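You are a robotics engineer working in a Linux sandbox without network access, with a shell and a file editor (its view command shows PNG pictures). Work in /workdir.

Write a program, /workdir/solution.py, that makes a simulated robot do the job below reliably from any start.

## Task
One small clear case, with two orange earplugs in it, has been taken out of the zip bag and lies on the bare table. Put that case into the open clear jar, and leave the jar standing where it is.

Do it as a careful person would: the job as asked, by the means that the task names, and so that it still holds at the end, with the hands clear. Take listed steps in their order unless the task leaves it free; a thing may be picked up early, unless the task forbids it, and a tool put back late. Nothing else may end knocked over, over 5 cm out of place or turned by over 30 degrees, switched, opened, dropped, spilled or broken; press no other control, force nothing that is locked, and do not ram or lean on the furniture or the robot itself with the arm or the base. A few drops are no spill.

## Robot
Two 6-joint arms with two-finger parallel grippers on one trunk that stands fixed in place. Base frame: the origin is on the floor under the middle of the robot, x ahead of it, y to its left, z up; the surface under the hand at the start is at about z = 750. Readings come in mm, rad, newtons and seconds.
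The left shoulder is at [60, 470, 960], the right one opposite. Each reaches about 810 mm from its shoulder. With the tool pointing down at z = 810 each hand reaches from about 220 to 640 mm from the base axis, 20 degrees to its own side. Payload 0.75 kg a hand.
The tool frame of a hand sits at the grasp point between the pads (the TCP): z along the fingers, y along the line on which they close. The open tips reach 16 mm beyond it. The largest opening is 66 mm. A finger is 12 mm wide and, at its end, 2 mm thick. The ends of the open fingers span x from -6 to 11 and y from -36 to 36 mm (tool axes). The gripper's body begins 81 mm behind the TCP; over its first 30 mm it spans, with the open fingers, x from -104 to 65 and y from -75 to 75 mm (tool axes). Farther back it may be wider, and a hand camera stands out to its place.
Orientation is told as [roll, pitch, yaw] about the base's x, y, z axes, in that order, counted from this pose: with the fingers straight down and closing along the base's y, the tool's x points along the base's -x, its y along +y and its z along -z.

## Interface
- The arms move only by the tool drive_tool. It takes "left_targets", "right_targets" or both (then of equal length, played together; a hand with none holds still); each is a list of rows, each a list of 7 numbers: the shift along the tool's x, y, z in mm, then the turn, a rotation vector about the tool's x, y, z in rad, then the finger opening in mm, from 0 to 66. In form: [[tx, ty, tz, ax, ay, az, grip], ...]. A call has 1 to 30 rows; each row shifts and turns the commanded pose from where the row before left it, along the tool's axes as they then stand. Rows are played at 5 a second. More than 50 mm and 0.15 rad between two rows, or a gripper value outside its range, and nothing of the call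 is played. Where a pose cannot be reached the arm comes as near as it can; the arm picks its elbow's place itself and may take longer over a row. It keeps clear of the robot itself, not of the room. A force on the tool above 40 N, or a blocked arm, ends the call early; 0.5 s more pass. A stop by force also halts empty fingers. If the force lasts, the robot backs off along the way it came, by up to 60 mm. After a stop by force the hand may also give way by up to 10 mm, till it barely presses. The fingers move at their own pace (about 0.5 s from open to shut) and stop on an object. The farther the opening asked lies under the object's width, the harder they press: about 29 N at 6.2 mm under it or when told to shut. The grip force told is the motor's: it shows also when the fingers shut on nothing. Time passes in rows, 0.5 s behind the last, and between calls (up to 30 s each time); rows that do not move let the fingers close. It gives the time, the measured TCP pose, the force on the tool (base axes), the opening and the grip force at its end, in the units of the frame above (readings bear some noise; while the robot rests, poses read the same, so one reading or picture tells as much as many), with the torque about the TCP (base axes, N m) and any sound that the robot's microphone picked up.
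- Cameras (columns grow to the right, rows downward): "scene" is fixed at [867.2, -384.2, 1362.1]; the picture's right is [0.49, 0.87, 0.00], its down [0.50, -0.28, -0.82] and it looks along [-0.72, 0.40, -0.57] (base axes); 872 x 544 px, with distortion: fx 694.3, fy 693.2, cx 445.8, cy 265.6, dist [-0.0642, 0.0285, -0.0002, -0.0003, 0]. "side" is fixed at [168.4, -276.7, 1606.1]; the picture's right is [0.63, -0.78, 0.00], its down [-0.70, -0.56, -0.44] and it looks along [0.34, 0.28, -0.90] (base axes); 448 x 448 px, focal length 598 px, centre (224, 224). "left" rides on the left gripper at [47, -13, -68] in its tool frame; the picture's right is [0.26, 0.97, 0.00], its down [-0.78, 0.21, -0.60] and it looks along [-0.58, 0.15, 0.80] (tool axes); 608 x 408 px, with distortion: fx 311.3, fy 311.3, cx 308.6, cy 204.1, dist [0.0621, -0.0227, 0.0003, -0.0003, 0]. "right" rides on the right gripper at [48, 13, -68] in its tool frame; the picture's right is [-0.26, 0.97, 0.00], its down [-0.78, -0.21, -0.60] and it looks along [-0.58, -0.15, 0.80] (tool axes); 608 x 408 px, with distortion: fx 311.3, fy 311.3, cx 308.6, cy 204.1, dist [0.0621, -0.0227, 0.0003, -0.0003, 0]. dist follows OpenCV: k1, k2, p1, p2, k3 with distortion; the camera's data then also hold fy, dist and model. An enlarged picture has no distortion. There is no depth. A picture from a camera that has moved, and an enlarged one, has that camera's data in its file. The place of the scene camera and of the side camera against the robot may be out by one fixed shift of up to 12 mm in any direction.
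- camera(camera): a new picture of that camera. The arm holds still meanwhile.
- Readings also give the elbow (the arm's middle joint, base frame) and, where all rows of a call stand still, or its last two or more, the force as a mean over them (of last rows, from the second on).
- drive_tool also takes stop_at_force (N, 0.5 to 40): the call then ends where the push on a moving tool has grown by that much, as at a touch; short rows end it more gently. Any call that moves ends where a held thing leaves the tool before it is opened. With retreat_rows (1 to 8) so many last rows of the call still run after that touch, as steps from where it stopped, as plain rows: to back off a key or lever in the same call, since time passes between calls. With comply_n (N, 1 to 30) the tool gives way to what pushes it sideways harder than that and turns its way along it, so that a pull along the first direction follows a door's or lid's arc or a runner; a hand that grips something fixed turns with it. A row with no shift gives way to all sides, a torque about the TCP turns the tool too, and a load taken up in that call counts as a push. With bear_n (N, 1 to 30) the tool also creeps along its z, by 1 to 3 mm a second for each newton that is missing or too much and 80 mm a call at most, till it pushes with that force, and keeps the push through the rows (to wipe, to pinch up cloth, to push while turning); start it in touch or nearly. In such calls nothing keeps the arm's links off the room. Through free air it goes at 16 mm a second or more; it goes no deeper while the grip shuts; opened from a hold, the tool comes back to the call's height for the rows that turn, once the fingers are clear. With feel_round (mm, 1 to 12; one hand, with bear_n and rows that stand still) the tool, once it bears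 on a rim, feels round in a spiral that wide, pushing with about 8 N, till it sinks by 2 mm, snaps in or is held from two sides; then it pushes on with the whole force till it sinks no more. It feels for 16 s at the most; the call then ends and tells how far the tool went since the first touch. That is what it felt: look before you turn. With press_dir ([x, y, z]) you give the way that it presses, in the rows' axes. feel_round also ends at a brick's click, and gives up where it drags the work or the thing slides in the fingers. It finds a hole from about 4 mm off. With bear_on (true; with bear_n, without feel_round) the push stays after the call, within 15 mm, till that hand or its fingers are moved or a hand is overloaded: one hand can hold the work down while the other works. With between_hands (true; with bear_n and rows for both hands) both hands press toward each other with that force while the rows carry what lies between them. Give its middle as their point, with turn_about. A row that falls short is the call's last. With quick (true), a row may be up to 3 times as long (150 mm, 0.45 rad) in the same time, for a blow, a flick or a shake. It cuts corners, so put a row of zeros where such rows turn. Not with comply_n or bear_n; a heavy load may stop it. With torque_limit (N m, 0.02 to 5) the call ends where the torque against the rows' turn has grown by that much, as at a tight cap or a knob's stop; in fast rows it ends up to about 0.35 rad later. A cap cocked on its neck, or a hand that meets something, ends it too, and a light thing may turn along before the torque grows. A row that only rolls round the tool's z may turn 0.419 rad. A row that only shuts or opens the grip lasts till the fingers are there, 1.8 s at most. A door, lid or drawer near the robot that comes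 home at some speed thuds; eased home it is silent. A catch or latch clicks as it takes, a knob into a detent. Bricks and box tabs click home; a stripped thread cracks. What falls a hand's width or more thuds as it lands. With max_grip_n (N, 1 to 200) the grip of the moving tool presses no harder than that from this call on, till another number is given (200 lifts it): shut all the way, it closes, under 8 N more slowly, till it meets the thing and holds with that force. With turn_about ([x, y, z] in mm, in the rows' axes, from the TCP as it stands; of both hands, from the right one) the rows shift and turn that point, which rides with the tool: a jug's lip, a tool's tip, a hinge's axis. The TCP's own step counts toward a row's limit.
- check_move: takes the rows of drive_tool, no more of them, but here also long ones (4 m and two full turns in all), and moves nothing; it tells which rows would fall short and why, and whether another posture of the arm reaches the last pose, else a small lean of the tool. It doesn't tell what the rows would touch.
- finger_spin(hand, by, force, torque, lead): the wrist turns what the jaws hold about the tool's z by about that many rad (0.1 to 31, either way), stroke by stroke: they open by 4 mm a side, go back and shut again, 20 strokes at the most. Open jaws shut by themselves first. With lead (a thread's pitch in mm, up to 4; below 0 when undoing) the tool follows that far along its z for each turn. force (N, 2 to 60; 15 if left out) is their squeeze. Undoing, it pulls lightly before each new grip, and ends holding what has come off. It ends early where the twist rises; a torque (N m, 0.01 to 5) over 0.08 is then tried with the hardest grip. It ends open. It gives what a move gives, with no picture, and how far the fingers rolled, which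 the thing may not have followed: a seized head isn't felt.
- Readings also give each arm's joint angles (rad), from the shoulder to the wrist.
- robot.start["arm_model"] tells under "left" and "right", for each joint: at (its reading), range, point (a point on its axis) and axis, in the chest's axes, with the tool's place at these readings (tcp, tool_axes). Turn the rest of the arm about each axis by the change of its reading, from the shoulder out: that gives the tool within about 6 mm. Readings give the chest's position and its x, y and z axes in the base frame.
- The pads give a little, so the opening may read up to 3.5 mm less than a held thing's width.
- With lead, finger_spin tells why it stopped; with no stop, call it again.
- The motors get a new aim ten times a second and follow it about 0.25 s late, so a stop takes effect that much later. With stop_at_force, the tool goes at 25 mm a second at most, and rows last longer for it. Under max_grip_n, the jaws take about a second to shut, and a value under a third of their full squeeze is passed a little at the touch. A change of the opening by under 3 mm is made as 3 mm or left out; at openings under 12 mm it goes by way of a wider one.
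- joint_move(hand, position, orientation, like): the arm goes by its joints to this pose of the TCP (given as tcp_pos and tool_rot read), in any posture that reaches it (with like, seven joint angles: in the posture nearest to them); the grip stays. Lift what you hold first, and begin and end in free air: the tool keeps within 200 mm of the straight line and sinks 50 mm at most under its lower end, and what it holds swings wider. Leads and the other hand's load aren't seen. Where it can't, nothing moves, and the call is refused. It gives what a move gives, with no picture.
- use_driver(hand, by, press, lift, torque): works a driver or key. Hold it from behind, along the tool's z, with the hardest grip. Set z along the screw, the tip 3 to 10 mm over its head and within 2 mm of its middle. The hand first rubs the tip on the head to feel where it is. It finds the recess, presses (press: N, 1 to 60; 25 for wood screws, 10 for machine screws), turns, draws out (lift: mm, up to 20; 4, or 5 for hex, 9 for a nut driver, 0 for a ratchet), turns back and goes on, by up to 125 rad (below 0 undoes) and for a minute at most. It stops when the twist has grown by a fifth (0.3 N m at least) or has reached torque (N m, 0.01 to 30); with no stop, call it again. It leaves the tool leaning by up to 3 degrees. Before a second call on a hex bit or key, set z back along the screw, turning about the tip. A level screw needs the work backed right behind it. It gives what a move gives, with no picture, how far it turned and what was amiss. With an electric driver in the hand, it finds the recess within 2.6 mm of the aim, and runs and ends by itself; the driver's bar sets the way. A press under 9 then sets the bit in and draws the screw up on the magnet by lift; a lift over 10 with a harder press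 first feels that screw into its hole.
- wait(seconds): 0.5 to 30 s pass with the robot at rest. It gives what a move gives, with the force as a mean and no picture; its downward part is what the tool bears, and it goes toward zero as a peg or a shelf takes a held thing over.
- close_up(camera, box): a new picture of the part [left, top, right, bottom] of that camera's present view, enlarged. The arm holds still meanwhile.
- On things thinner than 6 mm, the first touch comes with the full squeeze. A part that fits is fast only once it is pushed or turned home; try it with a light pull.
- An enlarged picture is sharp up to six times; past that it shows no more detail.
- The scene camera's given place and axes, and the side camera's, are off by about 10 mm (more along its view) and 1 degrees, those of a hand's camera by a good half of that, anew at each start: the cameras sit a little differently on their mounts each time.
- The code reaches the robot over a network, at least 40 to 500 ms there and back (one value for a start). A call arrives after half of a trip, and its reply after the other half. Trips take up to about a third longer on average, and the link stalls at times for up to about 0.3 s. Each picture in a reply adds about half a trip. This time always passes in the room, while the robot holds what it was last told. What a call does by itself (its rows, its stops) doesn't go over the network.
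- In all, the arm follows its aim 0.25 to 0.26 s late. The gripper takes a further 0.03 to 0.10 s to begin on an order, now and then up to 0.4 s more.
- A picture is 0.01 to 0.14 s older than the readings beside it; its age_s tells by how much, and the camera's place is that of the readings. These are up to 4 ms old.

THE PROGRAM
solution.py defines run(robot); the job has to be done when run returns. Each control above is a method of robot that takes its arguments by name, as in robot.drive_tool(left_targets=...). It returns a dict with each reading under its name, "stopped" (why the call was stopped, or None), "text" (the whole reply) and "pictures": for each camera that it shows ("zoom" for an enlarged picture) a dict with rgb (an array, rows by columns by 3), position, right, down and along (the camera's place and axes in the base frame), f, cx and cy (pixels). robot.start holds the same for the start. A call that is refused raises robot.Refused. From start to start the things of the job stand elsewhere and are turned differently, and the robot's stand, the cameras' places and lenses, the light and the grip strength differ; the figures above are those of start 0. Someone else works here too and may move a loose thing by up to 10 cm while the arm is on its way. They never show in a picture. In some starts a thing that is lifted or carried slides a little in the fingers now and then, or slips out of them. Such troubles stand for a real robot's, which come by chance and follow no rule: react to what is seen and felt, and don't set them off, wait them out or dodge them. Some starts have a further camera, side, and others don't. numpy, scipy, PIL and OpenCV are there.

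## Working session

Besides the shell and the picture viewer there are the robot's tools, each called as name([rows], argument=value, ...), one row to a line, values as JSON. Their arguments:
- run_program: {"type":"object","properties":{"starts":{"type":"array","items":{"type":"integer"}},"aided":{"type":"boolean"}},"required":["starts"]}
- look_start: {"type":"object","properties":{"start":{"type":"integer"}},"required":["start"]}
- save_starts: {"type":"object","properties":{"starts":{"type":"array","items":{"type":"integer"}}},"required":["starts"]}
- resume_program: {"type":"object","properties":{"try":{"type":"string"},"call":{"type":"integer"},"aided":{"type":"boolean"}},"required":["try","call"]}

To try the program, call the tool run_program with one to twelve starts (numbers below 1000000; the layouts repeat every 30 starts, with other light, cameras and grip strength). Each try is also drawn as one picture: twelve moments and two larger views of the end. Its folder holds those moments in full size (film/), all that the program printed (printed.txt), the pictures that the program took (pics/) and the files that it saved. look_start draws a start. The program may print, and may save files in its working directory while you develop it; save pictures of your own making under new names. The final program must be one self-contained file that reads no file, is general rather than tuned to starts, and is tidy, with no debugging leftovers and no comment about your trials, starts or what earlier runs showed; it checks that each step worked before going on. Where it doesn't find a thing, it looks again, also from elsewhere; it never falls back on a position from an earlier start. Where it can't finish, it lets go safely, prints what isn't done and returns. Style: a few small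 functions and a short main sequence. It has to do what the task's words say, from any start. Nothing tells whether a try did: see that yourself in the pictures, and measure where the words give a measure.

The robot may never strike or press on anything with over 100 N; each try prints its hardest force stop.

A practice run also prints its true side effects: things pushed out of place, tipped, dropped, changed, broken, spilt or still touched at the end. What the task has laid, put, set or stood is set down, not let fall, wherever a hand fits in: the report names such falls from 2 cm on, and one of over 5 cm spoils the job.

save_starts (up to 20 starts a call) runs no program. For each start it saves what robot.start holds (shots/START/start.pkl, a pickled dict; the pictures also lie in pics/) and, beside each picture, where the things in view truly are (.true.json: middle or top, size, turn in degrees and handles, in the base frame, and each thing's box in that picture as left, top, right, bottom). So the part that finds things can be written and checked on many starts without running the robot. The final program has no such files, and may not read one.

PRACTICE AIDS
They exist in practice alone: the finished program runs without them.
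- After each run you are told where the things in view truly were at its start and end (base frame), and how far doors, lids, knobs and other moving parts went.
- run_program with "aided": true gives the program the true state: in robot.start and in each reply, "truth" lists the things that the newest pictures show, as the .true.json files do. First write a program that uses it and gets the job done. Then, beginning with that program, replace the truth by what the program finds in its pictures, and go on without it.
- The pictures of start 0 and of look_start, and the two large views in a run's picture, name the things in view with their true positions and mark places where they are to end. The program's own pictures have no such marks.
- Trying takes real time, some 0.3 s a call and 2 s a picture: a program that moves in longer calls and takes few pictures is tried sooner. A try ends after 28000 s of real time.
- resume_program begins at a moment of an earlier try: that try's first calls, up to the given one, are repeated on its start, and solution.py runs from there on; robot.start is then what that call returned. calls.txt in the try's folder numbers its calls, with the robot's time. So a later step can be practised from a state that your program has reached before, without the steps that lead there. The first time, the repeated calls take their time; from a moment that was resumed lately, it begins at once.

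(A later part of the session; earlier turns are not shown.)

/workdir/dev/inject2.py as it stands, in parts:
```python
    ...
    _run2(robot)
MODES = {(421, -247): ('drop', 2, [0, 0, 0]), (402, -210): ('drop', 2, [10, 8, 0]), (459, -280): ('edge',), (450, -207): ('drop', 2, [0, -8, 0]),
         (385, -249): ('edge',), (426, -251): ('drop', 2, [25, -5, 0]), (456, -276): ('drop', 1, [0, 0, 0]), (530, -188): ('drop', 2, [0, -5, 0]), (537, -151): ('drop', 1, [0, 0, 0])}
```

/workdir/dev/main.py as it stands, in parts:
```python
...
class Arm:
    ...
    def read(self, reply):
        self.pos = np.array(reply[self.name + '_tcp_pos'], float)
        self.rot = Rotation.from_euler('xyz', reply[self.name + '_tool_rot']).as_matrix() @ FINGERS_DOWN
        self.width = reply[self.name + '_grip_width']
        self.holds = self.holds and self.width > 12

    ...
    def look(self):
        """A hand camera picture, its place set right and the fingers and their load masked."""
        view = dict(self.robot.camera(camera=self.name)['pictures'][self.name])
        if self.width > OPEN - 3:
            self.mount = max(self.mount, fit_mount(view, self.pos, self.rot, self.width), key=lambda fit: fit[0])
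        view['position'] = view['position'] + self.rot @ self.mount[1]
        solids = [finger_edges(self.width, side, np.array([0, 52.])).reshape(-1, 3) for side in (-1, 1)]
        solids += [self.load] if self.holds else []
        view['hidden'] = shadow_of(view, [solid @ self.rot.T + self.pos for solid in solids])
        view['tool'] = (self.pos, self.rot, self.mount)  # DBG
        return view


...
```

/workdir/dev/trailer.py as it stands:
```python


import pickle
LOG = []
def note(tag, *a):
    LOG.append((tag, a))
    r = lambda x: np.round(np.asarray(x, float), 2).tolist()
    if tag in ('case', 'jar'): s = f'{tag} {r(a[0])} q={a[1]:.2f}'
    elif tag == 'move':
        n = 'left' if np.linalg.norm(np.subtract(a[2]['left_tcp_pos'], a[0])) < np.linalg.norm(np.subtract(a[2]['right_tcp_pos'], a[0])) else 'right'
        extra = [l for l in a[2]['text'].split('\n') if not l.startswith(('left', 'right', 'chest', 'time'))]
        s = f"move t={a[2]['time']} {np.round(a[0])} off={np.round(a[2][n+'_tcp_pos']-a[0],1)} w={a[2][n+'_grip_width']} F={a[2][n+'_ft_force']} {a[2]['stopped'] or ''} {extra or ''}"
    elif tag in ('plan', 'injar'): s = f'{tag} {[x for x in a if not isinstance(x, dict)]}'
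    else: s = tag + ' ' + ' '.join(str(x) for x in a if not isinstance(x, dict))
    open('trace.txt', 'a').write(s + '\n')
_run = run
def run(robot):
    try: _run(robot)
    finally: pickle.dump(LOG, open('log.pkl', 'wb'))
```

```bash
cd /workdir/dev && python - <<'E'
s=open('main.py').read()
a="""        view = dict(self.robot.camera(camera=self.name)['pictures'][self.name])
"""
b="""        reply = self.robot.camera(camera=self.name)
        note('creep', np.round(reply[self.name + '_tcp_pos'] - self.pos, 1))  # DBG
        self.read(reply)
        view = dict(reply['pictures'][self.name])
"""
assert a in s
open('main.py','w').write(s.replace(a,b))
t=open('inject2.py').read()
t=t.replace("(459, -280): ('edge',)","(459, -280): ('drop', 2, [-10, -8, 0])").replace("(385, -249): ('edge',)","(385, -249): ('drop', 1, [0, 0, 0])")
open('inject2.py','w').write(t)
E
cat main.py trailer.py inject2.py > ../solution.py; python -c "import ast;ast.parse(open('/workdir/solution.py').read())"
```

```text
(no output)
```

run_program(starts=[1,2,34,7,19,29,3,6], aided=true)

```text
start 1: the program crashed; ended at 15 s after 6 calls; force stops 0; side effects: none; picture: runs/017_start1/film.png
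truly, at the start (base frame, mm): earplug case middle [421.0, -247.0, 755.0], turned -156.0 degrees; knobbed jar middle [505.0, -48.0, 800.0], turned -160.0 degrees; jar lid middle [350.0, 110.0, 772.0], turned 180.0 degrees; case lid middle [421.0, -247.0, 765.0], turned to -0.0 degrees (shut 0.0, open 170.0); earplug middle [415.0, -250.0, 757.0], turned -63.0 degrees; earplug middle [427.0, -244.0, 757.0], turned 117.0 degrees; case lid middle [594.0, -13.0, 784.0], turned to -0.0 degrees (shut 0.0, open 170.0); earplug middle [593.0, -6.0, 775.0], turned -177.0 degrees; earplug middle [595.0, -19.0, 775.0], turned 3.0 degrees; case lid middle [596.0, -50.0, 784.0], turned to -0.0 degrees (shut 0.0, open 170.0); earplug case middle [594.0, -13.0, 773.0], turned -90.0 degrees; earplug middle [589.0, -52.0, 775.0], turned -79.0 degrees; case lid middle [594.0, -9.0, 766.0], turned to -0.0 degrees (shut 0.0, open 170.0); earplug middle [586.0, -11.0, 758.0], turned -81.0 degrees; earplug case middle [596.0, -50.0, 773.0], turned -172.0 degrees; earplug middle [602.0, -48.0, 775.0], turned 101.0 degrees
truly, at the end (base frame, mm): earplug case middle [421.0, -247.0, 755.0], turned -156.0 degrees; knobbed jar middle [505.0, -48.0, 800.0], turned -160.0 degrees; case lid middle [421.0, -247.0, 765.0], turned to -0.0 degrees (shut 0.0, open 170.0); earplug middle [415.0, -250.0, 757.0], turned -63.0 degrees; earplug middle [427.0, -244.0, 757.0], turned 117.0 degrees; earplug middle [589.0, -52.0, 775.0], turned -79.0 degrees; case lid middle [596.0, -50.0, 784.0], turned to -0.0 degrees (shut 0.0, open 170.0); earplug case middle [596.0, -50.0, 773.0], turned -172.0 degrees; earplug middle [602.0, -48.0, 775.0], turned 101.0 degrees; case lid middle [595.0, -46.0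, 766.0], turned to -0.0 degrees (shut 0.0, open 170.0); earplug middle [596.0, -53.0, 758.0], turned 3.0 degrees; zip bag of cases middle [616.0, -66.0, 765.0]; earplug middle [627.0, -86.0, 758.0], turned -85.0 degrees; case lid middle [633.0, -84.0, 766.0], turned to -0.0 degrees (shut 0.0, open 170.0); earplug case middle [596.0, -46.0, 755.0], turned -90.0 degrees; earplug middle [595.0, -39.0, 758.0], turned -177.0 degrees
truly, parts that move: case lid turns from 0 (shut) to 170 (open) degrees: -0 at the start, -0 to -0 on the way, -0 at the end; case lid turns from 0 (shut) to 170 (open) degrees: -0 at the start, -0 to -0 on the way, -0 at the end; case lid turns from 0 (shut) to 170 (open) degrees: -0 at the start, -0 to -0 on the way, -0 at the end; case lid turns from 0 (shut) to 170 (open) degrees: -0 at the start, -0 to -0 on the way, -0 at the end; case lid turns from 0 (shut) to 170 (open) degrees: -0 at the start, -0 to -0 on the way, -0 at the end; case lid turns from 0 (shut) to 170 (open) degrees: -0 at the start, -0 to -0 on the way, -0 at the end; case lid turns from 0 (shut) to 170 (open) degrees: -0 at the start, -0 to -0 on the way, -0 at the end; case lid turns from 0 (shut) to 170 (open) degrees: -0 at the start, -0 to -0 on the way, -0 at the end
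mode ('drop', 2, [0, 0, 0])
Traceback (most recent call last):
  File "solution.py", line 690, in run
    _run2(robot)
    ~~~~~^^^^^^^
  File "solution.py", line 654, in run
    try: _run(robot)
         ~~~~^^^^^^^
  File "solution.py", line 629, in run
    if jar is not None and (arm.holds or fetch(arm, jar)):
                                         ~~~~~^^^^^^^^^^
  File "solution.py", line 593, in fetch
    grasp = hover(arm, case, jar)
  File "solution.py", line 502, in hover
    told, case = case, find_case(arm.look(), case, 140)
                                 ~~~~~~~~^^
  File "solution.py", line 669, in look
    return _look(self)
  File "solution.py", line 382, in look
    note('creep', np.round(reply[self.name + '_tcp_pos'] - self.pos, 1))  # DBG
                           ~~~~~^^^^^^^^^^^^^^^^^^^^^^^^
KeyError: 'right_tcp_pos'

start 2: the program crashed; ended at 14 s after 6 calls; force stops 0; side effects: none; picture: runs/017_start2/film.png
truly, at the start (base frame, mm): earplug case middle [402.0, -210.0, 755.0], turned -133.0 degrees; knobbed jar middle [505.0, -48.0, 800.0], turned -160.0 degrees; jar lid middle [350.0, 110.0, 772.0], turned 180.0 degrees; case lid middle [594.0, -13.0, 784.0], turned to -0.0 degrees (shut 0.0, open 170.0); earplug middle [593.0, -6.0, 775.0], turned -177.0 degrees; earplug middle [595.0, -19.0, 775.0], turned 3.0 degrees; earplug case middle [594.0, -13.0, 773.0], turned -90.0 degrees; case lid middle [596.0, -50.0, 784.0], turned to -0.0 degrees (shut 0.0, open 170.0); earplug middle [589.0, -52.0, 775.0], turned -79.0 degrees; case lid middle [594.0, -9.0, 766.0], turned to -0.0 degrees (shut 0.0, open 170.0); earplug middle [586.0, -11.0, 758.0], turned -81.0 degrees; case lid middle [402.0, -210.0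, 765.0], turned to -0.0 degrees (shut 0.0, open 170.0); earplug case middle [596.0, -50.0, 773.0], turned -172.0 degrees; earplug middle [602.0, -48.0, 775.0], turned 101.0 degrees; case lid middle [595.0, -46.0, 766.0], turned to -0.0 degrees (shut 0.0, open 170.0); earplug middle [406.0, -204.0, 757.0], turned 140.0 degrees
truly, at the end (base frame, mm): earplug case middle [402.0, -210.0, 755.0], turned -133.0 degrees; knobbed jar middle [505.0, -48.0, 800.0], turned -160.0 degrees; case lid middle [402.0, -210.0, 765.0], turned to -0.0 degrees (shut 0.0, open 170.0); earplug middle [398.0, -216.0, 757.0], turned -40.0 degrees; earplug middle [406.0, -204.0, 757.0], turned 140.0 degrees; earplug middle [589.0, -52.0, 775.0], turned -79.0 degrees; case lid middle [596.0, -50.0, 784.0], turned to -0.0 degrees (shut 0.0, open 170.0); earplug case middle [596.0, -50.0, 773.0], turned -172.0 degrees; earplug middle [602.0, -48.0, 775.0], turned 101.0 degrees; case lid middle [595.0, -46.0, 766.0], turned to -0.0 degrees (shut 0.0, open 170.0); earplug middle [596.0, -53.0, 758.0], turned 3.0 degrees; zip bag of cases middle [616.0, -66.0, 765.0]; earplug middle [627.0, -86.0, 758.0], turned -85.0 degrees; case lid middle [633.0, -84.0, 766.0], turned to -0.0 degrees (shut 0.0, open 170.0); earplug case middle [596.0, -46.0, 755.0], turned -90.0 degrees; earplug middle [595.0, -39.0, 758.0], turned -177.0 degrees
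truly, parts that move: case lid turns from 0 (shut) to 170 (open) degrees: -0 at the start, -0 to -0 on the way, -0 at the end; case lid turns from 0 (shut) to 170 (open) degrees: -0 at the start, -0 to -0 on the way, -0 at the end; case lid turns from 0 (shut) to 170 (open) degrees: -0 at the start, -0 to -0 on the way, -0 at the end; case lid turns from 0 (shut) to 170 (open) degrees: -0 at the start, -0 to -0 on the way, -0 at the end; case lid turns from 0 (shut) to 170 (open) degrees: -0 at the start, -0 to -0 on the way, -0 at the end; case lid turns from 0 (shut) to 170 (open) degrees: -0 at the start, -0 to -0 on the way, -0 at the end; case lid turns from 0 (shut) to 170 (open) degrees: -0 at the start, -0 to -0 on the way, -0 at the end; case lid turns from 0 (shut) to 170 (open) degrees: -0 at the start, -0 to -0 on the way, -0 at the end
mode ('drop', 2, [10, 8, 0])
Traceback (most recent call last):
  File "solution.py", line 690, in run
    _run2(robot)
    ~~~~~^^^^^^^
  File "solution.py", line 654, in run
    try: _run(robot)
         ~~~~^^^^^^^
  File "solution.py", line 629, in run
    if jar is not None and (arm.holds or fetch(arm, jar)):
                                         ~~~~~^^^^^^^^^^
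  File "solution.py", line 593, in fetch
    grasp = hover(arm, case, jar)
  File "solution.py", line 502, in hover
    told, case = case, find_case(arm.look(), case, 140)
                                 ~~~~~~~~^^
  File "solution.py", line 669, in look
    return _look(self)
  File "solution.py", line 382, in look
    note('creep', np.round(reply[self.name + '_tcp_pos'] - self.pos, 1))  # DBG
                           ~~~~~^^^^^^^^^^^^^^^^^^^^^^^^
KeyError: 'right_tcp_pos'

start 34: the program crashed; ended at 14 s after 6 calls; force stops 0; side effects: none; picture: runs/017_start34/film.png
truly, at the start (base frame, mm): earplug case middle [450.0, -207.0, 755.0], turned 147.0 degrees; knobbed jar middle [555.0, -48.0, 800.0], turned -160.0 degrees; jar lid middle [400.0, 110.0, 772.0], turned 180.0 degrees; case lid middle [450.0, -207.0, 765.0], turned to -0.0 degrees (shut 0.0, open 170.0); earplug middle [444.0, -204.0, 757.0], turned -120.0 degrees; earplug middle [456.0, -210.0, 757.0], turned 60.0 degrees; case lid middle [503.0, 342.0, 769.0], turned to -0.0 degrees (shut 0.0, open 170.0); case lid middle [644.0, -13.0, 784.0], turned to -0.0 degrees (shut 0.0, open 170.0); spare case middle [503.0, 342.0, 759.0], turned -96.0 degrees; earplug middle [643.0, -6.0, 775.0], turned -177.0 degrees; earplug middle [645.0, -20.0, 775.0], turned 3.0 degrees; earplug case middle [644.0, -13.0, 773.0], turned -90.0 degrees; earplug middle [636.0, -11.0, 758.0], turned -81.0 degrees; case lid middle [644.0, -9.0, 766.0], turned to -0.0 degrees (shut 0.0, open 170.0); case lid middle [646.0, -50.0, 784.0], turned to -0.0 degrees (shut 0.0, open 170.0); earplug middle [639.0, -52.0, 775.0], turned -80.0 degrees
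truly, at the end (base frame, mm): earplug case middle [450.0, -207.0, 755.0], turned 147.0 degrees; knobbed jar middle [555.0, -48.0, 800.0], turned -160.0 degrees; case lid middle [450.0, -207.0, 765.0], turned to -0.0 degrees (shut 0.0, open 170.0); earplug middle [456.0, -210.0, 757.0], turned 60.0 degrees; earplug middle [444.0, -204.0, 757.0], turned -120.0 degrees; earplug middle [639.0, -52.0, 775.0], turned -80.0 degrees; case lid middle [646.0, -50.0, 784.0], turned to -0.0 degrees (shut 0.0, open 170.0); earplug case middle [646.0, -50.0, 773.0], turned -172.0 degrees; earplug middle [652.0, -49.0, 775.0], turned 101.0 degrees; case lid middle [645.0, -46.0, 766.0], turned to -0.0 degrees (shut 0.0, open 170.0); earplug middle [646.0, -53.0, 758.0], turned 3.0 degrees; zip bag of cases middle [666.0, -67.0, 765.0]; earplug case middle [646.0, -46.0, 755.0], turned -90.0 degrees; earplug middle [677.0, -86.0, 758.0], turned -85.0 degrees; case lid middle [683.0, -85.0, 766.0], turned to -0.0 degrees (shut 0.0, open 170.0); earplug middle [645.0, -20.0, 775.0], turned 3.0 degrees
truly, parts that move: case lid turns from 0 (shut) to 170 (open) degrees: -0 at the start, -0 to -0 on the way, -0 at the end; case lid turns from 0 (shut) to 170 (open) degrees: -0 at the start, -0 to -0 on the way, -0 at the end; case lid turns from 0 (shut) to 170 (open) degrees: -0 at the start, -0 to -0 on the way, -0 at the end; case lid turns from 0 (shut) to 170 (open) degrees: -0 at the start, -0 to -0 on the way, -0 at the end; case lid turns from 0 (shut) to 170 (open) degrees: -0 at the start, -0 to -0 on the way, -0 at the end; case lid turns from 0 (shut) to 170 (open) degrees: -0 at the start, -0 to -0 on the way, -0 at the end; case lid turns from 0 (shut) to 170 (open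) degrees: -0 at the start, -0 to -0 on the way, -0 at the end; case lid turns from 0 (shut) to 170 (open) degrees: -0 at the start, -0 to -0 on the way, -0 at the end
mode ('drop', 2, [0, -8, 0])
Traceback (most recent call last):
  File "solution.py", line 690, in run
    _run2(robot)
    ~~~~~^^^^^^^
  File "solution.py", line 654, in run
    try: _run(robot)
         ~~~~^^^^^^^
  File "solution.py", line 629, in run
    if jar is not None and (arm.holds or fetch(arm, jar)):
                                         ~~~~~^^^^^^^^^^
  File "solution.py", line 593, in fetch
    grasp = hover(arm, case, jar)
  File "solution.py", line 502, in hover
    told, case = case, find_case(arm.look(), case, 140)
                                 ~~~~~~~~^^
  File "solution.py", line 669, in look
    return _look(self)
  File "solution.py", line 382, in look
    note('creep', np.round(reply[self.name + '_tcp_pos'] - self.pos, 1))  # DBG
                           ~~~~~^^^^^^^^^^^^^^^^^^^^^^^^
KeyError: 'right_tcp_pos'

start 7: the program crashed; ended at 17 s after 6 calls; force stops 0; side effects: none; picture: runs/017_start7/film.png
truly, at the start (base frame, mm): earplug case middle [426.0, -251.0, 755.0], turned 68.0 degrees; knobbed jar middle [505.0, -48.0, 800.0], turned -160.0 degrees; jar lid middle [350.0, 110.0, 772.0], turned 180.0 degrees; case lid middle [426.0, -251.0, 765.0], turned to -0.0 degrees (shut 0.0, open 170.0); earplug middle [424.0, -258.0, 757.0], turned -19.0 degrees; earplug middle [428.0, -245.0, 757.0], turned 161.0 degrees; case lid middle [594.0, -13.0, 784.0], turned to -0.0 degrees (shut 0.0, open 170.0); case lid middle [596.0, -50.0, 784.0], turned to -0.0 degrees (shut 0.0, open 170.0); earplug middle [589.0, -52.0, 775.0], turned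 -80.0 degrees; earplug middle [593.0, -6.0, 775.0], turned -177.0 degrees; earplug middle [595.0, -20.0, 775.0], turned 3.0 degrees; earplug case middle [594.0, -13.0, 773.0], turned -90.0 degrees; earplug middle [586.0, -11.0, 758.0], turned -81.0 degrees; case lid middle [594.0, -9.0, 766.0], turned to -0.0 degrees (shut 0.0, open 170.0); earplug case middle [596.0, -50.0, 773.0], turned -172.0 degrees; earplug middle [602.0, -49.0, 775.0], turned 101.0 degrees
truly, at the end (base frame, mm): earplug case middle [426.0, -251.0, 755.0], turned 68.0 degrees; knobbed jar middle [505.0, -48.0, 800.0], turned -160.0 degrees; case lid middle [426.0, -251.0, 765.0], turned to -0.0 degrees (shut 0.0, open 170.0); earplug middle [428.0, -245.0, 757.0], turned 161.0 degrees; earplug middle [424.0, -258.0, 757.0], turned -19.0 degrees; case lid middle [596.0, -50.0, 784.0], turned to -0.0 degrees (shut 0.0, open 170.0); earplug middle [589.0, -52.0, 775.0], turned -80.0 degrees; earplug case middle [596.0, -50.0, 773.0], turned -172.0 degrees; earplug middle [602.0, -49.0, 775.0], turned 101.0 degrees; zip bag of cases middle [616.0, -67.0, 765.0]; case lid middle [633.0, -85.0, 766.0], turned to -0.0 degrees (shut 0.0, open 170.0); earplug middle [627.0, -86.0, 758.0], turned -85.0 degrees; case lid middle [595.0, -46.0, 766.0], turned to -0.0 degrees (shut 0.0, open 170.0); earplug middle [596.0, -53.0, 758.0], turned 3.0 degrees; earplug case middle [633.0, -85.0, 756.0], turned -178.0 degrees; earplug case middle [596.0, -46.0, 755.0], turned -90.0 degrees
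truly, parts that move: case lid turns from 0 (shut) to 170 (open) degrees: -0 at the start, -0 to -0 on the way, -0 at the end; case lid turns from 0 (shut) to 170 (open) degrees: -0 at the start, -0 to -0 on the way, -0 at the end; case lid turns from 0 (shut) to 170 (open) degrees: -0 at the start, -0 to -0 on the way, -0 at the end; case lid turns from 0 (shut) to 170 (open) degrees: -0 at the start, -0 to -0 on the way, -0 at the end; case lid turns from 0 (shut) to 170 (open) degrees: -0 at the start, -0 to -0 on the way, -0 at the end; case lid turns from 0 (shut) to 170 (open) degrees: -0 at the start, -0 to -0 on the way, -0 at the end; case lid turns from 0 (shut) to 170 (open) degrees: -0 at the start, -0 to -0 on the way, -0 at the end; case lid turns from 0 (shut) to 170 (open) degrees: -0 at the start, -0 to -0 on the way, -0 at the end
mode ('drop', 2, [25, -5, 0])
Traceback (most recent call last):
  File "solution.py", line 690, in run
    _run2(robot)
    ~~~~~^^^^^^^
  File "solution.py", line 654, in run
    try: _run(robot)
         ~~~~^^^^^^^
  File "solution.py", line 629, in run
    if jar is not None and (arm.holds or fetch(arm, jar)):
                                         ~~~~~^^^^^^^^^^
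  File "solution.py", line 593, in fetch
    grasp = hover(arm, case, jar)
  File "solution.py", line 502, in hover
    told, case = case, find_case(arm.look(), case, 140)
                                 ~~~~~~~~^^
  File "solution.py", line 669, in look
    return _look(self)
  File "solution.py", line 382, in look
    note('creep', np.round(reply[self.name + '_tcp_pos'] - self.pos, 1))  # DBG
                           ~~~~~^^^^^^^^^^^^^^^^^^^^^^^^
KeyError: 'right_tcp_pos'

start 19: the program crashed; ended at 16 s after 6 calls; force stops 0; side effects: none; picture: runs/017_start19/film.png
truly, at the start (base frame, mm): earplug case middle [530.0, -188.0, 755.0], turned -14.0 degrees; knobbed jar middle [605.0, -48.0, 800.0], turned -160.0 degrees; jar lid middle [450.0, 110.0, 772.0], turned 180.0 degrees; case lid middle [530.0, -188.0, 765.0], turned to -0.0 degrees (shut 0.0, open 170.0); earplug middle [523.0, -187.0, 757.0], turned -101.0 degrees; earplug middle [537.0, -189.0, 757.0], turned 79.0 degrees
truly, at the end (base frame, mm): earplug case middle [530.0, -188.0, 755.0], turned -14.0 degrees; knobbed jar middle [605.0, -48.0, 800.0], turned -160.0 degrees; case lid middle [530.0, -188.0, 765.0], turned to -0.0 degrees (shut 0.0, open 170.0); earplug middle [537.0, -189.0, 757.0], turned 79.0 degrees; earplug middle [523.0, -187.0, 757.0], turned -101.0 degrees; case lid middle [696.0, -50.0, 784.0], turned to -0.0 degrees (shut 0.0, open 170.0); earplug middle [689.0, -52.0, 775.0], turned -79.0 degrees; earplug case middle [696.0, -50.0, 773.0], turned -172.0 degrees; earplug middle [702.0, -48.0, 775.0], turned 101.0 degrees; case lid middle [695.0, -46.0, 766.0], turned to -0.0 degrees (shut 0.0, open 170.0); earplug middle [696.0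, -53.0, 758.0], turned 3.0 degrees; zip bag of cases middle [716.0, -66.0, 765.0]; case lid middle [694.0, -13.0, 784.0], turned to -0.0 degrees (shut 0.0, open 170.0); earplug middle [695.0, -19.0, 775.0], turned 3.0 degrees; earplug case middle [696.0, -46.0, 755.0], turned -90.0 degrees; case lid middle [733.0, -84.0, 766.0], turned to -0.0 degrees (shut 0.0, open 170.0)
truly, parts that move: case lid turns from 0 (shut) to 170 (open) degrees: -0 at the start, -0 to -0 on the way, -0 at the end; case lid turns from 0 (shut) to 170 (open) degrees: -0 at the start, -0 to -0 on the way, -0 at the end; case lid turns from 0 (shut) to 170 (open) degrees: -0 at the start, -0 to -0 on the way, -0 at the end; case lid turns from 0 (shut) to 170 (open) degrees: -0 at the start, -0 to -0 on the way, -0 at the end; case lid turns from 0 (shut) to 170 (open) degrees: -0 at the start, -0 to -0 on the way, -0 at the end; case lid turns from 0 (shut) to 170 (open) degrees: -0 at the start, -0 to -0 on the way, -0 at the end; case lid turns from 0 (shut) to 170 (open) degrees: -0 at the start, -0 to -0 on the way, -0 at the end; case lid turns from 0 (shut) to 170 (open) degrees: -0 at the start, -0 to -0 on the way, -0 at the end
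mode ('drop', 2, [0, -5, 0])
Traceback (most recent call last):
  File "solution.py", line 690, in run
    _run2(robot)
    ~~~~~^^^^^^^
  File "solution.py", line 654, in run
    try: _run(robot)
         ~~~~^^^^^^^
  File "solution.py", line 629, in run
    if jar is not None and (arm.holds or fetch(arm, jar)):
                                         ~~~~~^^^^^^^^^^
  File "solution.py", line 593, in fetch
    grasp = hover(arm, case, jar)
  File "solution.py", line 502, in hover
    told, case = case, find_case(arm.look(), case, 140)
                                 ~~~~~~~~^^
  File "solution.py", line 669, in look
    return _look(self)
  File "solution.py", line 382, in look
    note('creep', np.round(reply[self.name + '_tcp_pos'] - self.pos, 1))  # DBG
                           ~~~~~^^^^^^^^^^^^^^^^^^^^^^^^
KeyError: 'right_tcp_pos'

start 29: the program crashed; ended at 14 s after 6 calls; force stops 0; side effects: none; picture: runs/017_start29/film.png
truly, at the start (base frame, mm): earplug case middle [537.0, -151.0, 755.0], turned 124.0 degrees; knobbed jar middle [605.0, -48.0, 800.0], turned -160.0 degrees; jar lid middle [450.0, 110.0, 772.0], turned 180.0 degrees; case lid middle [537.0, -151.0, 765.0], turned to -0.0 degrees (shut 0.0, open 170.0); earplug middle [532.0, -146.0, 757.0], turned -143.0 degrees; earplug middle [541.0, -156.0, 757.0], turned 37.0 degrees
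truly, at the end (base frame, mm): earplug case middle [537.0, -151.0, 755.0], turned 124.0 degrees; knobbed jar middle [605.0, -48.0, 800.0], turned -160.0 degrees; case lid middle [537.0, -151.0, 765.0], turned to -0.0 degrees (shut 0.0, open 170.0); earplug middle [541.0, -156.0, 757.0], turned 37.0 degrees; earplug middle [532.0, -146.0, 757.0], turned -143.0 degrees; case lid middle [696.0, -50.0, 784.0], turned to -0.0 degrees (shut 0.0, open 170.0); earplug middle [689.0, -52.0, 775.0], turned -80.0 degrees; earplug case middle [696.0, -50.0, 773.0], turned -172.0 degrees; earplug middle [702.0, -49.0, 775.0], turned 101.0 degrees; zip bag of cases middle [716.0, -67.0, 765.0]; case lid middle [695.0, -46.0, 766.0], turned to -0.0 degrees (shut 0.0, open 170.0); earplug middle [696.0, -53.0, 758.0], turned 3.0 degrees; case lid middle [733.0, -85.0, 766.0], turned to -0.0 degrees (shut 0.0, open 170.0); earplug middle [727.0, -86.0, 758.0], turned -85.0 degrees; earplug case middle [696.0, -46.0, 755.0], turned -90.0 degrees; case lid middle [732.0, -50.0, 783.0], turned to -0.0 degrees (shut 0.0, open 170.0)
truly, parts that move: case lid turns from 0 (shut) to 170 (open) degrees: -0 at the start, -0 to -0 on the way, -0 at the end; case lid turns from 0 (shut) to 170 (open) degrees: -0 at the start, -0 to -0 on the way, -0 at the end; case lid turns from 0 (shut) to 170 (open) degrees: -0 at the start, -0 to -0 on the way, -0 at the end; case lid turns from 0 (shut) to 170 (open) degrees: -0 at the start, -0 to -0 on the way, -0 at the end; case lid turns from 0 (shut) to 170 (open) degrees: -0 at the start, -0 to -0 on the way, -0 at the end; case lid turns from 0 (shut) to 170 (open) degrees: -0 at the start, -0 to -0 on the way, -0 at the end; case lid turns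 from 0 (shut) to 170 (open) degrees: -0 at the start, -0 to -0 on the way, -0 at the end; case lid turns from 0 (shut) to 170 (open) degrees: -0 at the start, -0 to -0 on the way, -0 at the end
mode ('drop', 1, [0, 0, 0])
Traceback (most recent call last):
  File "solution.py", line 690, in run
    _run2(robot)
    ~~~~~^^^^^^^
  File "solution.py", line 654, in run
    try: _run(robot)
         ~~~~^^^^^^^
  File "solution.py", line 629, in run
    if jar is not None and (arm.holds or fetch(arm, jar)):
                                         ~~~~~^^^^^^^^^^
  File "solution.py", line 593, in fetch
    grasp = hover(arm, case, jar)
  File "solution.py", line 502, in hover
    told, case = case, find_case(arm.look(), case, 140)
                                 ~~~~~~~~^^
  File "solution.py", line 669, in look
    return _look(self)
  File "solution.py", line 382, in look
    note('creep', np.round(reply[self.name + '_tcp_pos'] - self.pos, 1))  # DBG
                           ~~~~~^^^^^^^^^^^^^^^^^^^^^^^^
KeyError: 'right_tcp_pos'

start 3: the program crashed; ended at 14 s after 6 calls; force stops 0; side effects: none; picture: runs/017_start3/film.png
truly, at the start (base frame, mm): earplug case middle [459.0, -280.0, 755.0], turned -18.0 degrees; knobbed jar middle [505.0, -98.0, 800.0], turned -160.0 degrees; jar lid middle [350.0, 60.0, 772.0], turned 180.0 degrees; case lid middle [594.0, -63.0, 784.0], turned to -0.0 degrees (shut 0.0, open 170.0); earplug middle [593.0, -56.0, 775.0], turned -177.0 degrees; case lid middle [453.0, 292.0, 769.0], turned to -0.0 degrees (shut 0.0, open 170.0); earplug middle [595.0, -70.0, 775.0], turned 3.0 degrees; earplug case middle [594.0, -63.0, 773.0], turned -90.0 degrees; case lid middle [594.0, -59.0, 766.0],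 turned to -0.0 degrees (shut 0.0, open 170.0); earplug middle [586.0, -61.0, 758.0], turned -81.0 degrees; case lid middle [596.0, -100.0, 784.0], turned to -0.0 degrees (shut 0.0, open 170.0); spare case middle [453.0, 292.0, 759.0], turned -96.0 degrees; earplug middle [589.0, -102.0, 775.0], turned -80.0 degrees; case lid middle [505.0, 285.0, 769.0], turned to -0.0 degrees (shut 0.0, open 170.0); earplug case middle [594.0, -60.0, 756.0], turned -174.0 degrees; earplug middle [600.0, -58.0, 758.0], turned 99.0 degrees
truly, at the end (base frame, mm): earplug case middle [459.0, -280.0, 755.0], turned -18.0 degrees; knobbed jar middle [505.0, -98.0, 800.0], turned -160.0 degrees; case lid middle [459.0, -280.0, 765.0], turned to -0.0 degrees (shut 0.0, open 170.0); earplug middle [466.0, -282.0, 757.0], turned 75.0 degrees; earplug middle [452.0, -279.0, 757.0], turned -105.0 degrees; case lid middle [596.0, -100.0, 784.0], turned to -0.0 degrees (shut 0.0, open 170.0); earplug middle [589.0, -102.0, 775.0], turned -80.0 degrees; earplug case middle [596.0, -100.0, 773.0], turned -172.0 degrees; earplug middle [602.0, -99.0, 775.0], turned 101.0 degrees; zip bag of cases middle [616.0, -117.0, 765.0]; case lid middle [633.0, -135.0, 766.0], turned to -0.0 degrees (shut 0.0, open 170.0); earplug middle [626.0, -136.0, 758.0], turned -85.0 degrees; case lid middle [595.0, -96.0, 766.0], turned to -0.0 degrees (shut 0.0, open 170.0); earplug middle [596.0, -103.0, 758.0], turned 3.0 degrees; earplug case middle [633.0, -135.0, 756.0], turned -178.0 degrees; case lid middle [632.0, -100.0, 783.0], turned to -0.0 degrees (shut 0.0, open 170.0)
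truly, parts that move: case lid turns from 0 (shut) to 170 (open) degrees: -0 at the start, -0 to -0 on the way, -0 at the end; case lid turns from 0 (shut) to 170 (open) degrees: -0 at the start, -0 to -0 on the way, -0 at the end; case lid turns from 0 (shut) to 170 (open) degrees: -0 at the start, -0 to -0 on the way, -0 at the end; case lid turns from 0 (shut) to 170 (open) degrees: -0 at the start, -0 to -0 on the way, -0 at the end; case lid turns from 0 (shut) to 170 (open) degrees: -0 at the start, -0 to -0 on the way, -0 at the end; case lid turns from 0 (shut) to 170 (open) degrees: -0 at the start, -0 to -0 on the way, -0 at the end; case lid turns from 0 (shut) to 170 (open) degrees: -0 at the start, -0 to -0 on the way, -0 at the end; case lid turns from 0 (shut) to 170 (open) degrees: -0 at the start, -0 to -0 on the way, -0 at the end
mode ('drop', 2, [-10, -8, 0])
Traceback (most recent call last):
  File "solution.py", line 690, in run
    _run2(robot)
    ~~~~~^^^^^^^
  File "solution.py", line 654, in run
    try: _run(robot)
         ~~~~^^^^^^^
  File "solution.py", line 629, in run
    if jar is not None and (arm.holds or fetch(arm, jar)):
                                         ~~~~~^^^^^^^^^^
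  File "solution.py", line 593, in fetch
    grasp = hover(arm, case, jar)
  File "solution.py", line 502, in hover
    told, case = case, find_case(arm.look(), case, 140)
                                 ~~~~~~~~^^
  File "solution.py", line 669, in look
    return _look(self)
  File "solution.py", line 382, in look
    note('creep', np.round(reply[self.name + '_tcp_pos'] - self.pos, 1))  # DBG
                           ~~~~~^^^^^^^^^^^^^^^^^^^^^^^^
KeyError: 'right_tcp_pos'

start 6: the program crashed; ended at 17 s after 6 calls; force stops 0; side effects: none; picture: runs/017_start6/film.png
truly, at the start (base frame, mm): earplug case middle [385.0, -249.0, 755.0], turned 34.0 degrees; knobbed jar middle [505.0, -48.0, 800.0], turned -160.0 degrees; case lid middle [385.0, -249.0, 765.0], turned to -0.0 degrees (shut 0.0, open 170.0); earplug middle [380.0, -253.0, 757.0], turned -53.0 degrees; earplug middle [390.0, -245.0, 757.0], turned 127.0 degrees; jar lid middle [350.0, 110.0, 772.0], turned 180.0 degrees; case lid middle [594.0, -13.0, 784.0], turned to -0.0 degrees (shut 0.0, open 170.0); case lid middle [596.0, -50.0, 784.0], turned to -0.0 degrees (shut 0.0, open 170.0); earplug middle [593.0, -6.0, 775.0], turned -177.0 degrees; earplug middle [589.0, -52.0, 775.0], turned -79.0 degrees; earplug middle [595.0, -19.0, 775.0], turned 3.0 degrees; earplug case middle [594.0, -13.0, 773.0], turned -90.0 degrees; earplug middle [586.0, -11.0, 758.0], turned -81.0 degrees; case lid middle [594.0, -9.0, 766.0], turned to -0.0 degrees (shut 0.0, open 170.0); earplug case middle [596.0, -50.0, 773.0], turned -172.0 degrees; earplug middle [602.0, -48.0, 775.0], turned 101.0 degrees
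truly, at the end (base frame, mm): earplug case middle [385.0, -249.0, 755.0], turned 34.0 degrees; knobbed jar middle [505.0, -48.0, 800.0], turned -160.0 degrees; case lid middle [385.0, -249.0, 765.0], turned to -0.0 degrees (shut 0.0, open 170.0); earplug middle [390.0, -245.0, 757.0], turned 127.0 degrees; earplug middle [380.0, -253.0, 757.0], turned -53.0 degrees; earplug middle [589.0, -52.0, 775.0], turned -79.0 degrees; case lid middle [596.0, -50.0, 784.0], turned to -0.0 degrees (shut 0.0, open 170.0); earplug case middle [596.0, -50.0, 773.0], turned -172.0 degrees; earplug middle [602.0, -48.0, 775.0], turned 101.0 degrees; zip bag of cases middle [616.0, -66.0, 765.0]; earplug middle [596.0, -53.0, 758.0], turned 3.0 degrees; earplug middle [627.0, -86.0, 758.0], turned -85.0 degrees; case lid middle [595.0, -46.0, 766.0], turned to -0.0 degrees (shut 0.0, open 170.0); case lid middle [633.0, -84.0, 766.0], turned to -0.0 degrees (shut 0.0, open 170.0); case lid middle [453.0, 342.0, 769.0], turned to -0.0 degrees (shut 0.0, open 170.0); case lid middle [454.0, 422.0, 769.0], turned to -0.0 degrees (shut 0.0, open 170.0)
truly, parts that move: case lid turns from 0 (shut) to 170 (open) degrees: -0 at the start, -0 to -0 on the way, -0 at the end; case lid turns from 0 (shut) to 170 (open) degrees: -0 at the start, -0 to -0 on the way, -0 at the end; case lid turns from 0 (shut) to 170 (open) degrees: -0 at the start, -0 to -0 on the way, -0 at the end; case lid turns from 0 (shut) to 170 (open) degrees: -0 at the start, -0 to -0 on the way, -0 at the end; case lid turns from 0 (shut) to 170 (open) degrees: -0 at the start, -0 to -0 on the way, -0 at the end; case lid turns from 0 (shut) to 170 (open) degrees: -0 at the start, -0 to -0 on the way, -0 at the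 end; case lid turns from 0 (shut) to 170 (open) degrees: -0 at the start, -0 to -0 on the way, -0 at the end; case lid turns from 0 (shut) to 170 (open) degrees: -0 at the start, -0 to -0 on the way, -0 at the end
mode ('drop', 1, [0, 0, 0])
Traceback (most recent call last):
  File "solution.py", line 690, in run
    _run2(robot)
    ~~~~~^^^^^^^
  File "solution.py", line 654, in run
    try: _run(robot)
         ~~~~^^^^^^^
  File "solution.py", line 629, in run
    if jar is not None and (arm.holds or fetch(arm, jar)):
                                         ~~~~~^^^^^^^^^^
  File "solution.py", line 593, in fetch
    grasp = hover(arm, case, jar)
  File "solution.py", line 502, in hover
    told, case = case, find_case(arm.look(), case, 140)
                                 ~~~~~~~~^^
  File "solution.py", line 669, in look
    return _look(self)
  File "solution.py", line 382, in look
    note('creep', np.round(reply[self.name + '_tcp_pos'] - self.pos, 1))  # DBG
                           ~~~~~^^^^^^^^^^^^^^^^^^^^^^^^
KeyError: 'right_tcp_pos'
```

```bash
cd /workdir/dev && python - <<'E'
s=open('main.py').read()
a="""        view = dict(self.robot.camera(camera=self.name)['pictures'][self.name])
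"""
b="""        reply = self.robot.camera(camera=self.name)
        note('creep', np.round(reply[self.name + '_tcp_pos'] - self.pos, 1))  # DBG
        self.read(reply)
        view = dict(reply['pictures'][self.name])
"""
assert b in s
open('main.py','w').write(s.replace(b,a))
E
cat main.py trailer.py inject2.py > ../solution.py; diff main_v3.py main.py
```

```text
283c283,284
<         self.load = None                    # corners of what it grips, in the tool's axes
---
>         self.holds = False
>         self.load = None                    # corners of what it gripped last, in the tool's axes
292,293c293
<         if self.width < 12:
<             self.load = None
---
>         self.holds = self.holds and self.width > 12
372c372
<         self.load = None
---
>         self.holds = False
375,377d374
<     def holds(self):
<         return self.load is not None
< 
389c386
<         solids += [self.load] if self.holds() else []
---
>         solids += [self.load] if self.holds else []
450d446
<     twist = np.copysign(MAX_TWIST, arm.split(arm.aim_pos, arm.aim_rot)[6])
452c448
<         rot = tool_rotation(arm.bearing(point) + twist, lean)
---
>         rot = tool_rotation(arm.bearing(point) - arm.sign * MAX_TWIST, lean)
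531c527
<     arm.taken_at = arm.pos, rot
---
>     arm.holds, arm.taken_at = True, (arm.pos, rot)
535c531
<     return arm.holds()
---
>     return arm.holds
542c538
<         told, jar = jar, find_jar(arm.look(), jar, 120) if arm.holds() else None
---
>         told, jar = jar, find_jar(arm.look(), jar, 120) if arm.holds else None
555c551
<         if not (arm.move(above, step=12) and arm.sink(goal[2]) and arm.holds()):
---
>         if not (arm.move(above, step=12) and arm.sink(goal[2]) and arm.holds):
565c561
<     if not (arm.sink(max(jar[2], RIM_Z) + 14) and arm.holds()):
---
>     if not (arm.sink(max(jar[2], RIM_Z) + 14) and arm.holds):
610c606
<         if not arm.holds():
---
>         if not arm.holds:
630,631c626,627
<         if jar is not None and (arm.holds() or fetch(arm, jar)):
<             done = not arm.holds() or deliver(arm, jar)
---
>         if jar is not None and (arm.holds or fetch(arm, jar)):
>             done = not arm.holds or deliver(arm, jar)
634c630
<     if arm.holds():
---
>     if arm.holds:
```

run_program(starts=[19], aided=true)

```text
start 19: the program ran to its end; ended at 182 s after 81 calls; force stops 0; side effects: none; picture: runs/018_start19/film.png
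truly, at the start (base frame, mm): earplug case middle [530.0, -188.0, 755.0], turned -14.0 degrees; knobbed jar middle [605.0, -48.0, 800.0], turned -160.0 degrees; jar lid middle [450.0, 110.0, 772.0], turned 180.0 degrees; case lid middle [530.0, -188.0, 765.0], turned to -0.0 degrees (shut 0.0, open 170.0); earplug middle [523.0, -187.0, 757.0], turned -101.0 degrees; earplug middle [537.0, -189.0, 757.0], turned 79.0 degrees
truly, at the end (base frame, mm): earplug case middle [608.0, -47.0, 764.0], turned 17.0 degrees; knobbed jar middle [605.0, -48.0, 800.0], turned -160.0 degrees; case lid middle [553.0, 342.0, 769.0], turned to -0.0 degrees (shut 0.0, open 170.0); case lid middle [554.0, 422.0, 769.0], turned to -0.0 degrees (shut 0.0, open 170.0); spare case middle [553.0, 342.0, 759.0], turned -96.0 degrees; spare case middle [554.0, 422.0, 759.0], turned -83.0 degrees; sorting tray middle [580.0, 380.0, 761.0], turned -88.0 degrees; case lid middle [605.0, 335.0, 769.0], turned to -0.0 degrees (shut 0.0, open 170.0); case lid middle [607.0, 418.0, 769.0], turned to -0.0 degrees (shut 0.0, open 170.0); jar lid middle [450.0, 110.0, 772.0], turned 180.0 degrees; spare case middle [605.0, 335.0, 759.0], turned -87.0 degrees; spare case middle [607.0, 418.0, 759.0], turned -92.0 degrees
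truly, parts that move: case lid turns from 0 (shut) to 170 (open) degrees: -0 at the start, -0 to -0 on the way, -0 at the end; case lid turns from 0 (shut) to 170 (open) degrees: -0 at the start, -0 to -0 on the way, -0 at the end; case lid turns from 0 (shut) to 170 (open) degrees: -0 at the start, -0 to -0 on the way, -0 at the end; case lid turns from 0 (shut) to 170 (open) degrees: -0 at the start, -0 to -0 on the way, -0 at the end; case lid turns from 0 (shut) to 170 (open) degrees: -0 at the start, -0 to -0 on the way, -0 at the end; case lid turns from 0 (shut) to 170 (open) degrees: -0 at the start, -0 to -0 on the way, -0 at the end; case lid turns from 0 (shut) to 170 (open) degrees: -0 at the start, -0 to -0 on the way, -0 at the end; case lid turns from 0 (shut) to 170 (open) degrees: -0 at the start, -0 to -0 on the way, -0 at the end
mode ('drop', 2, [0, -5, 0])
The case is in the jar.
```

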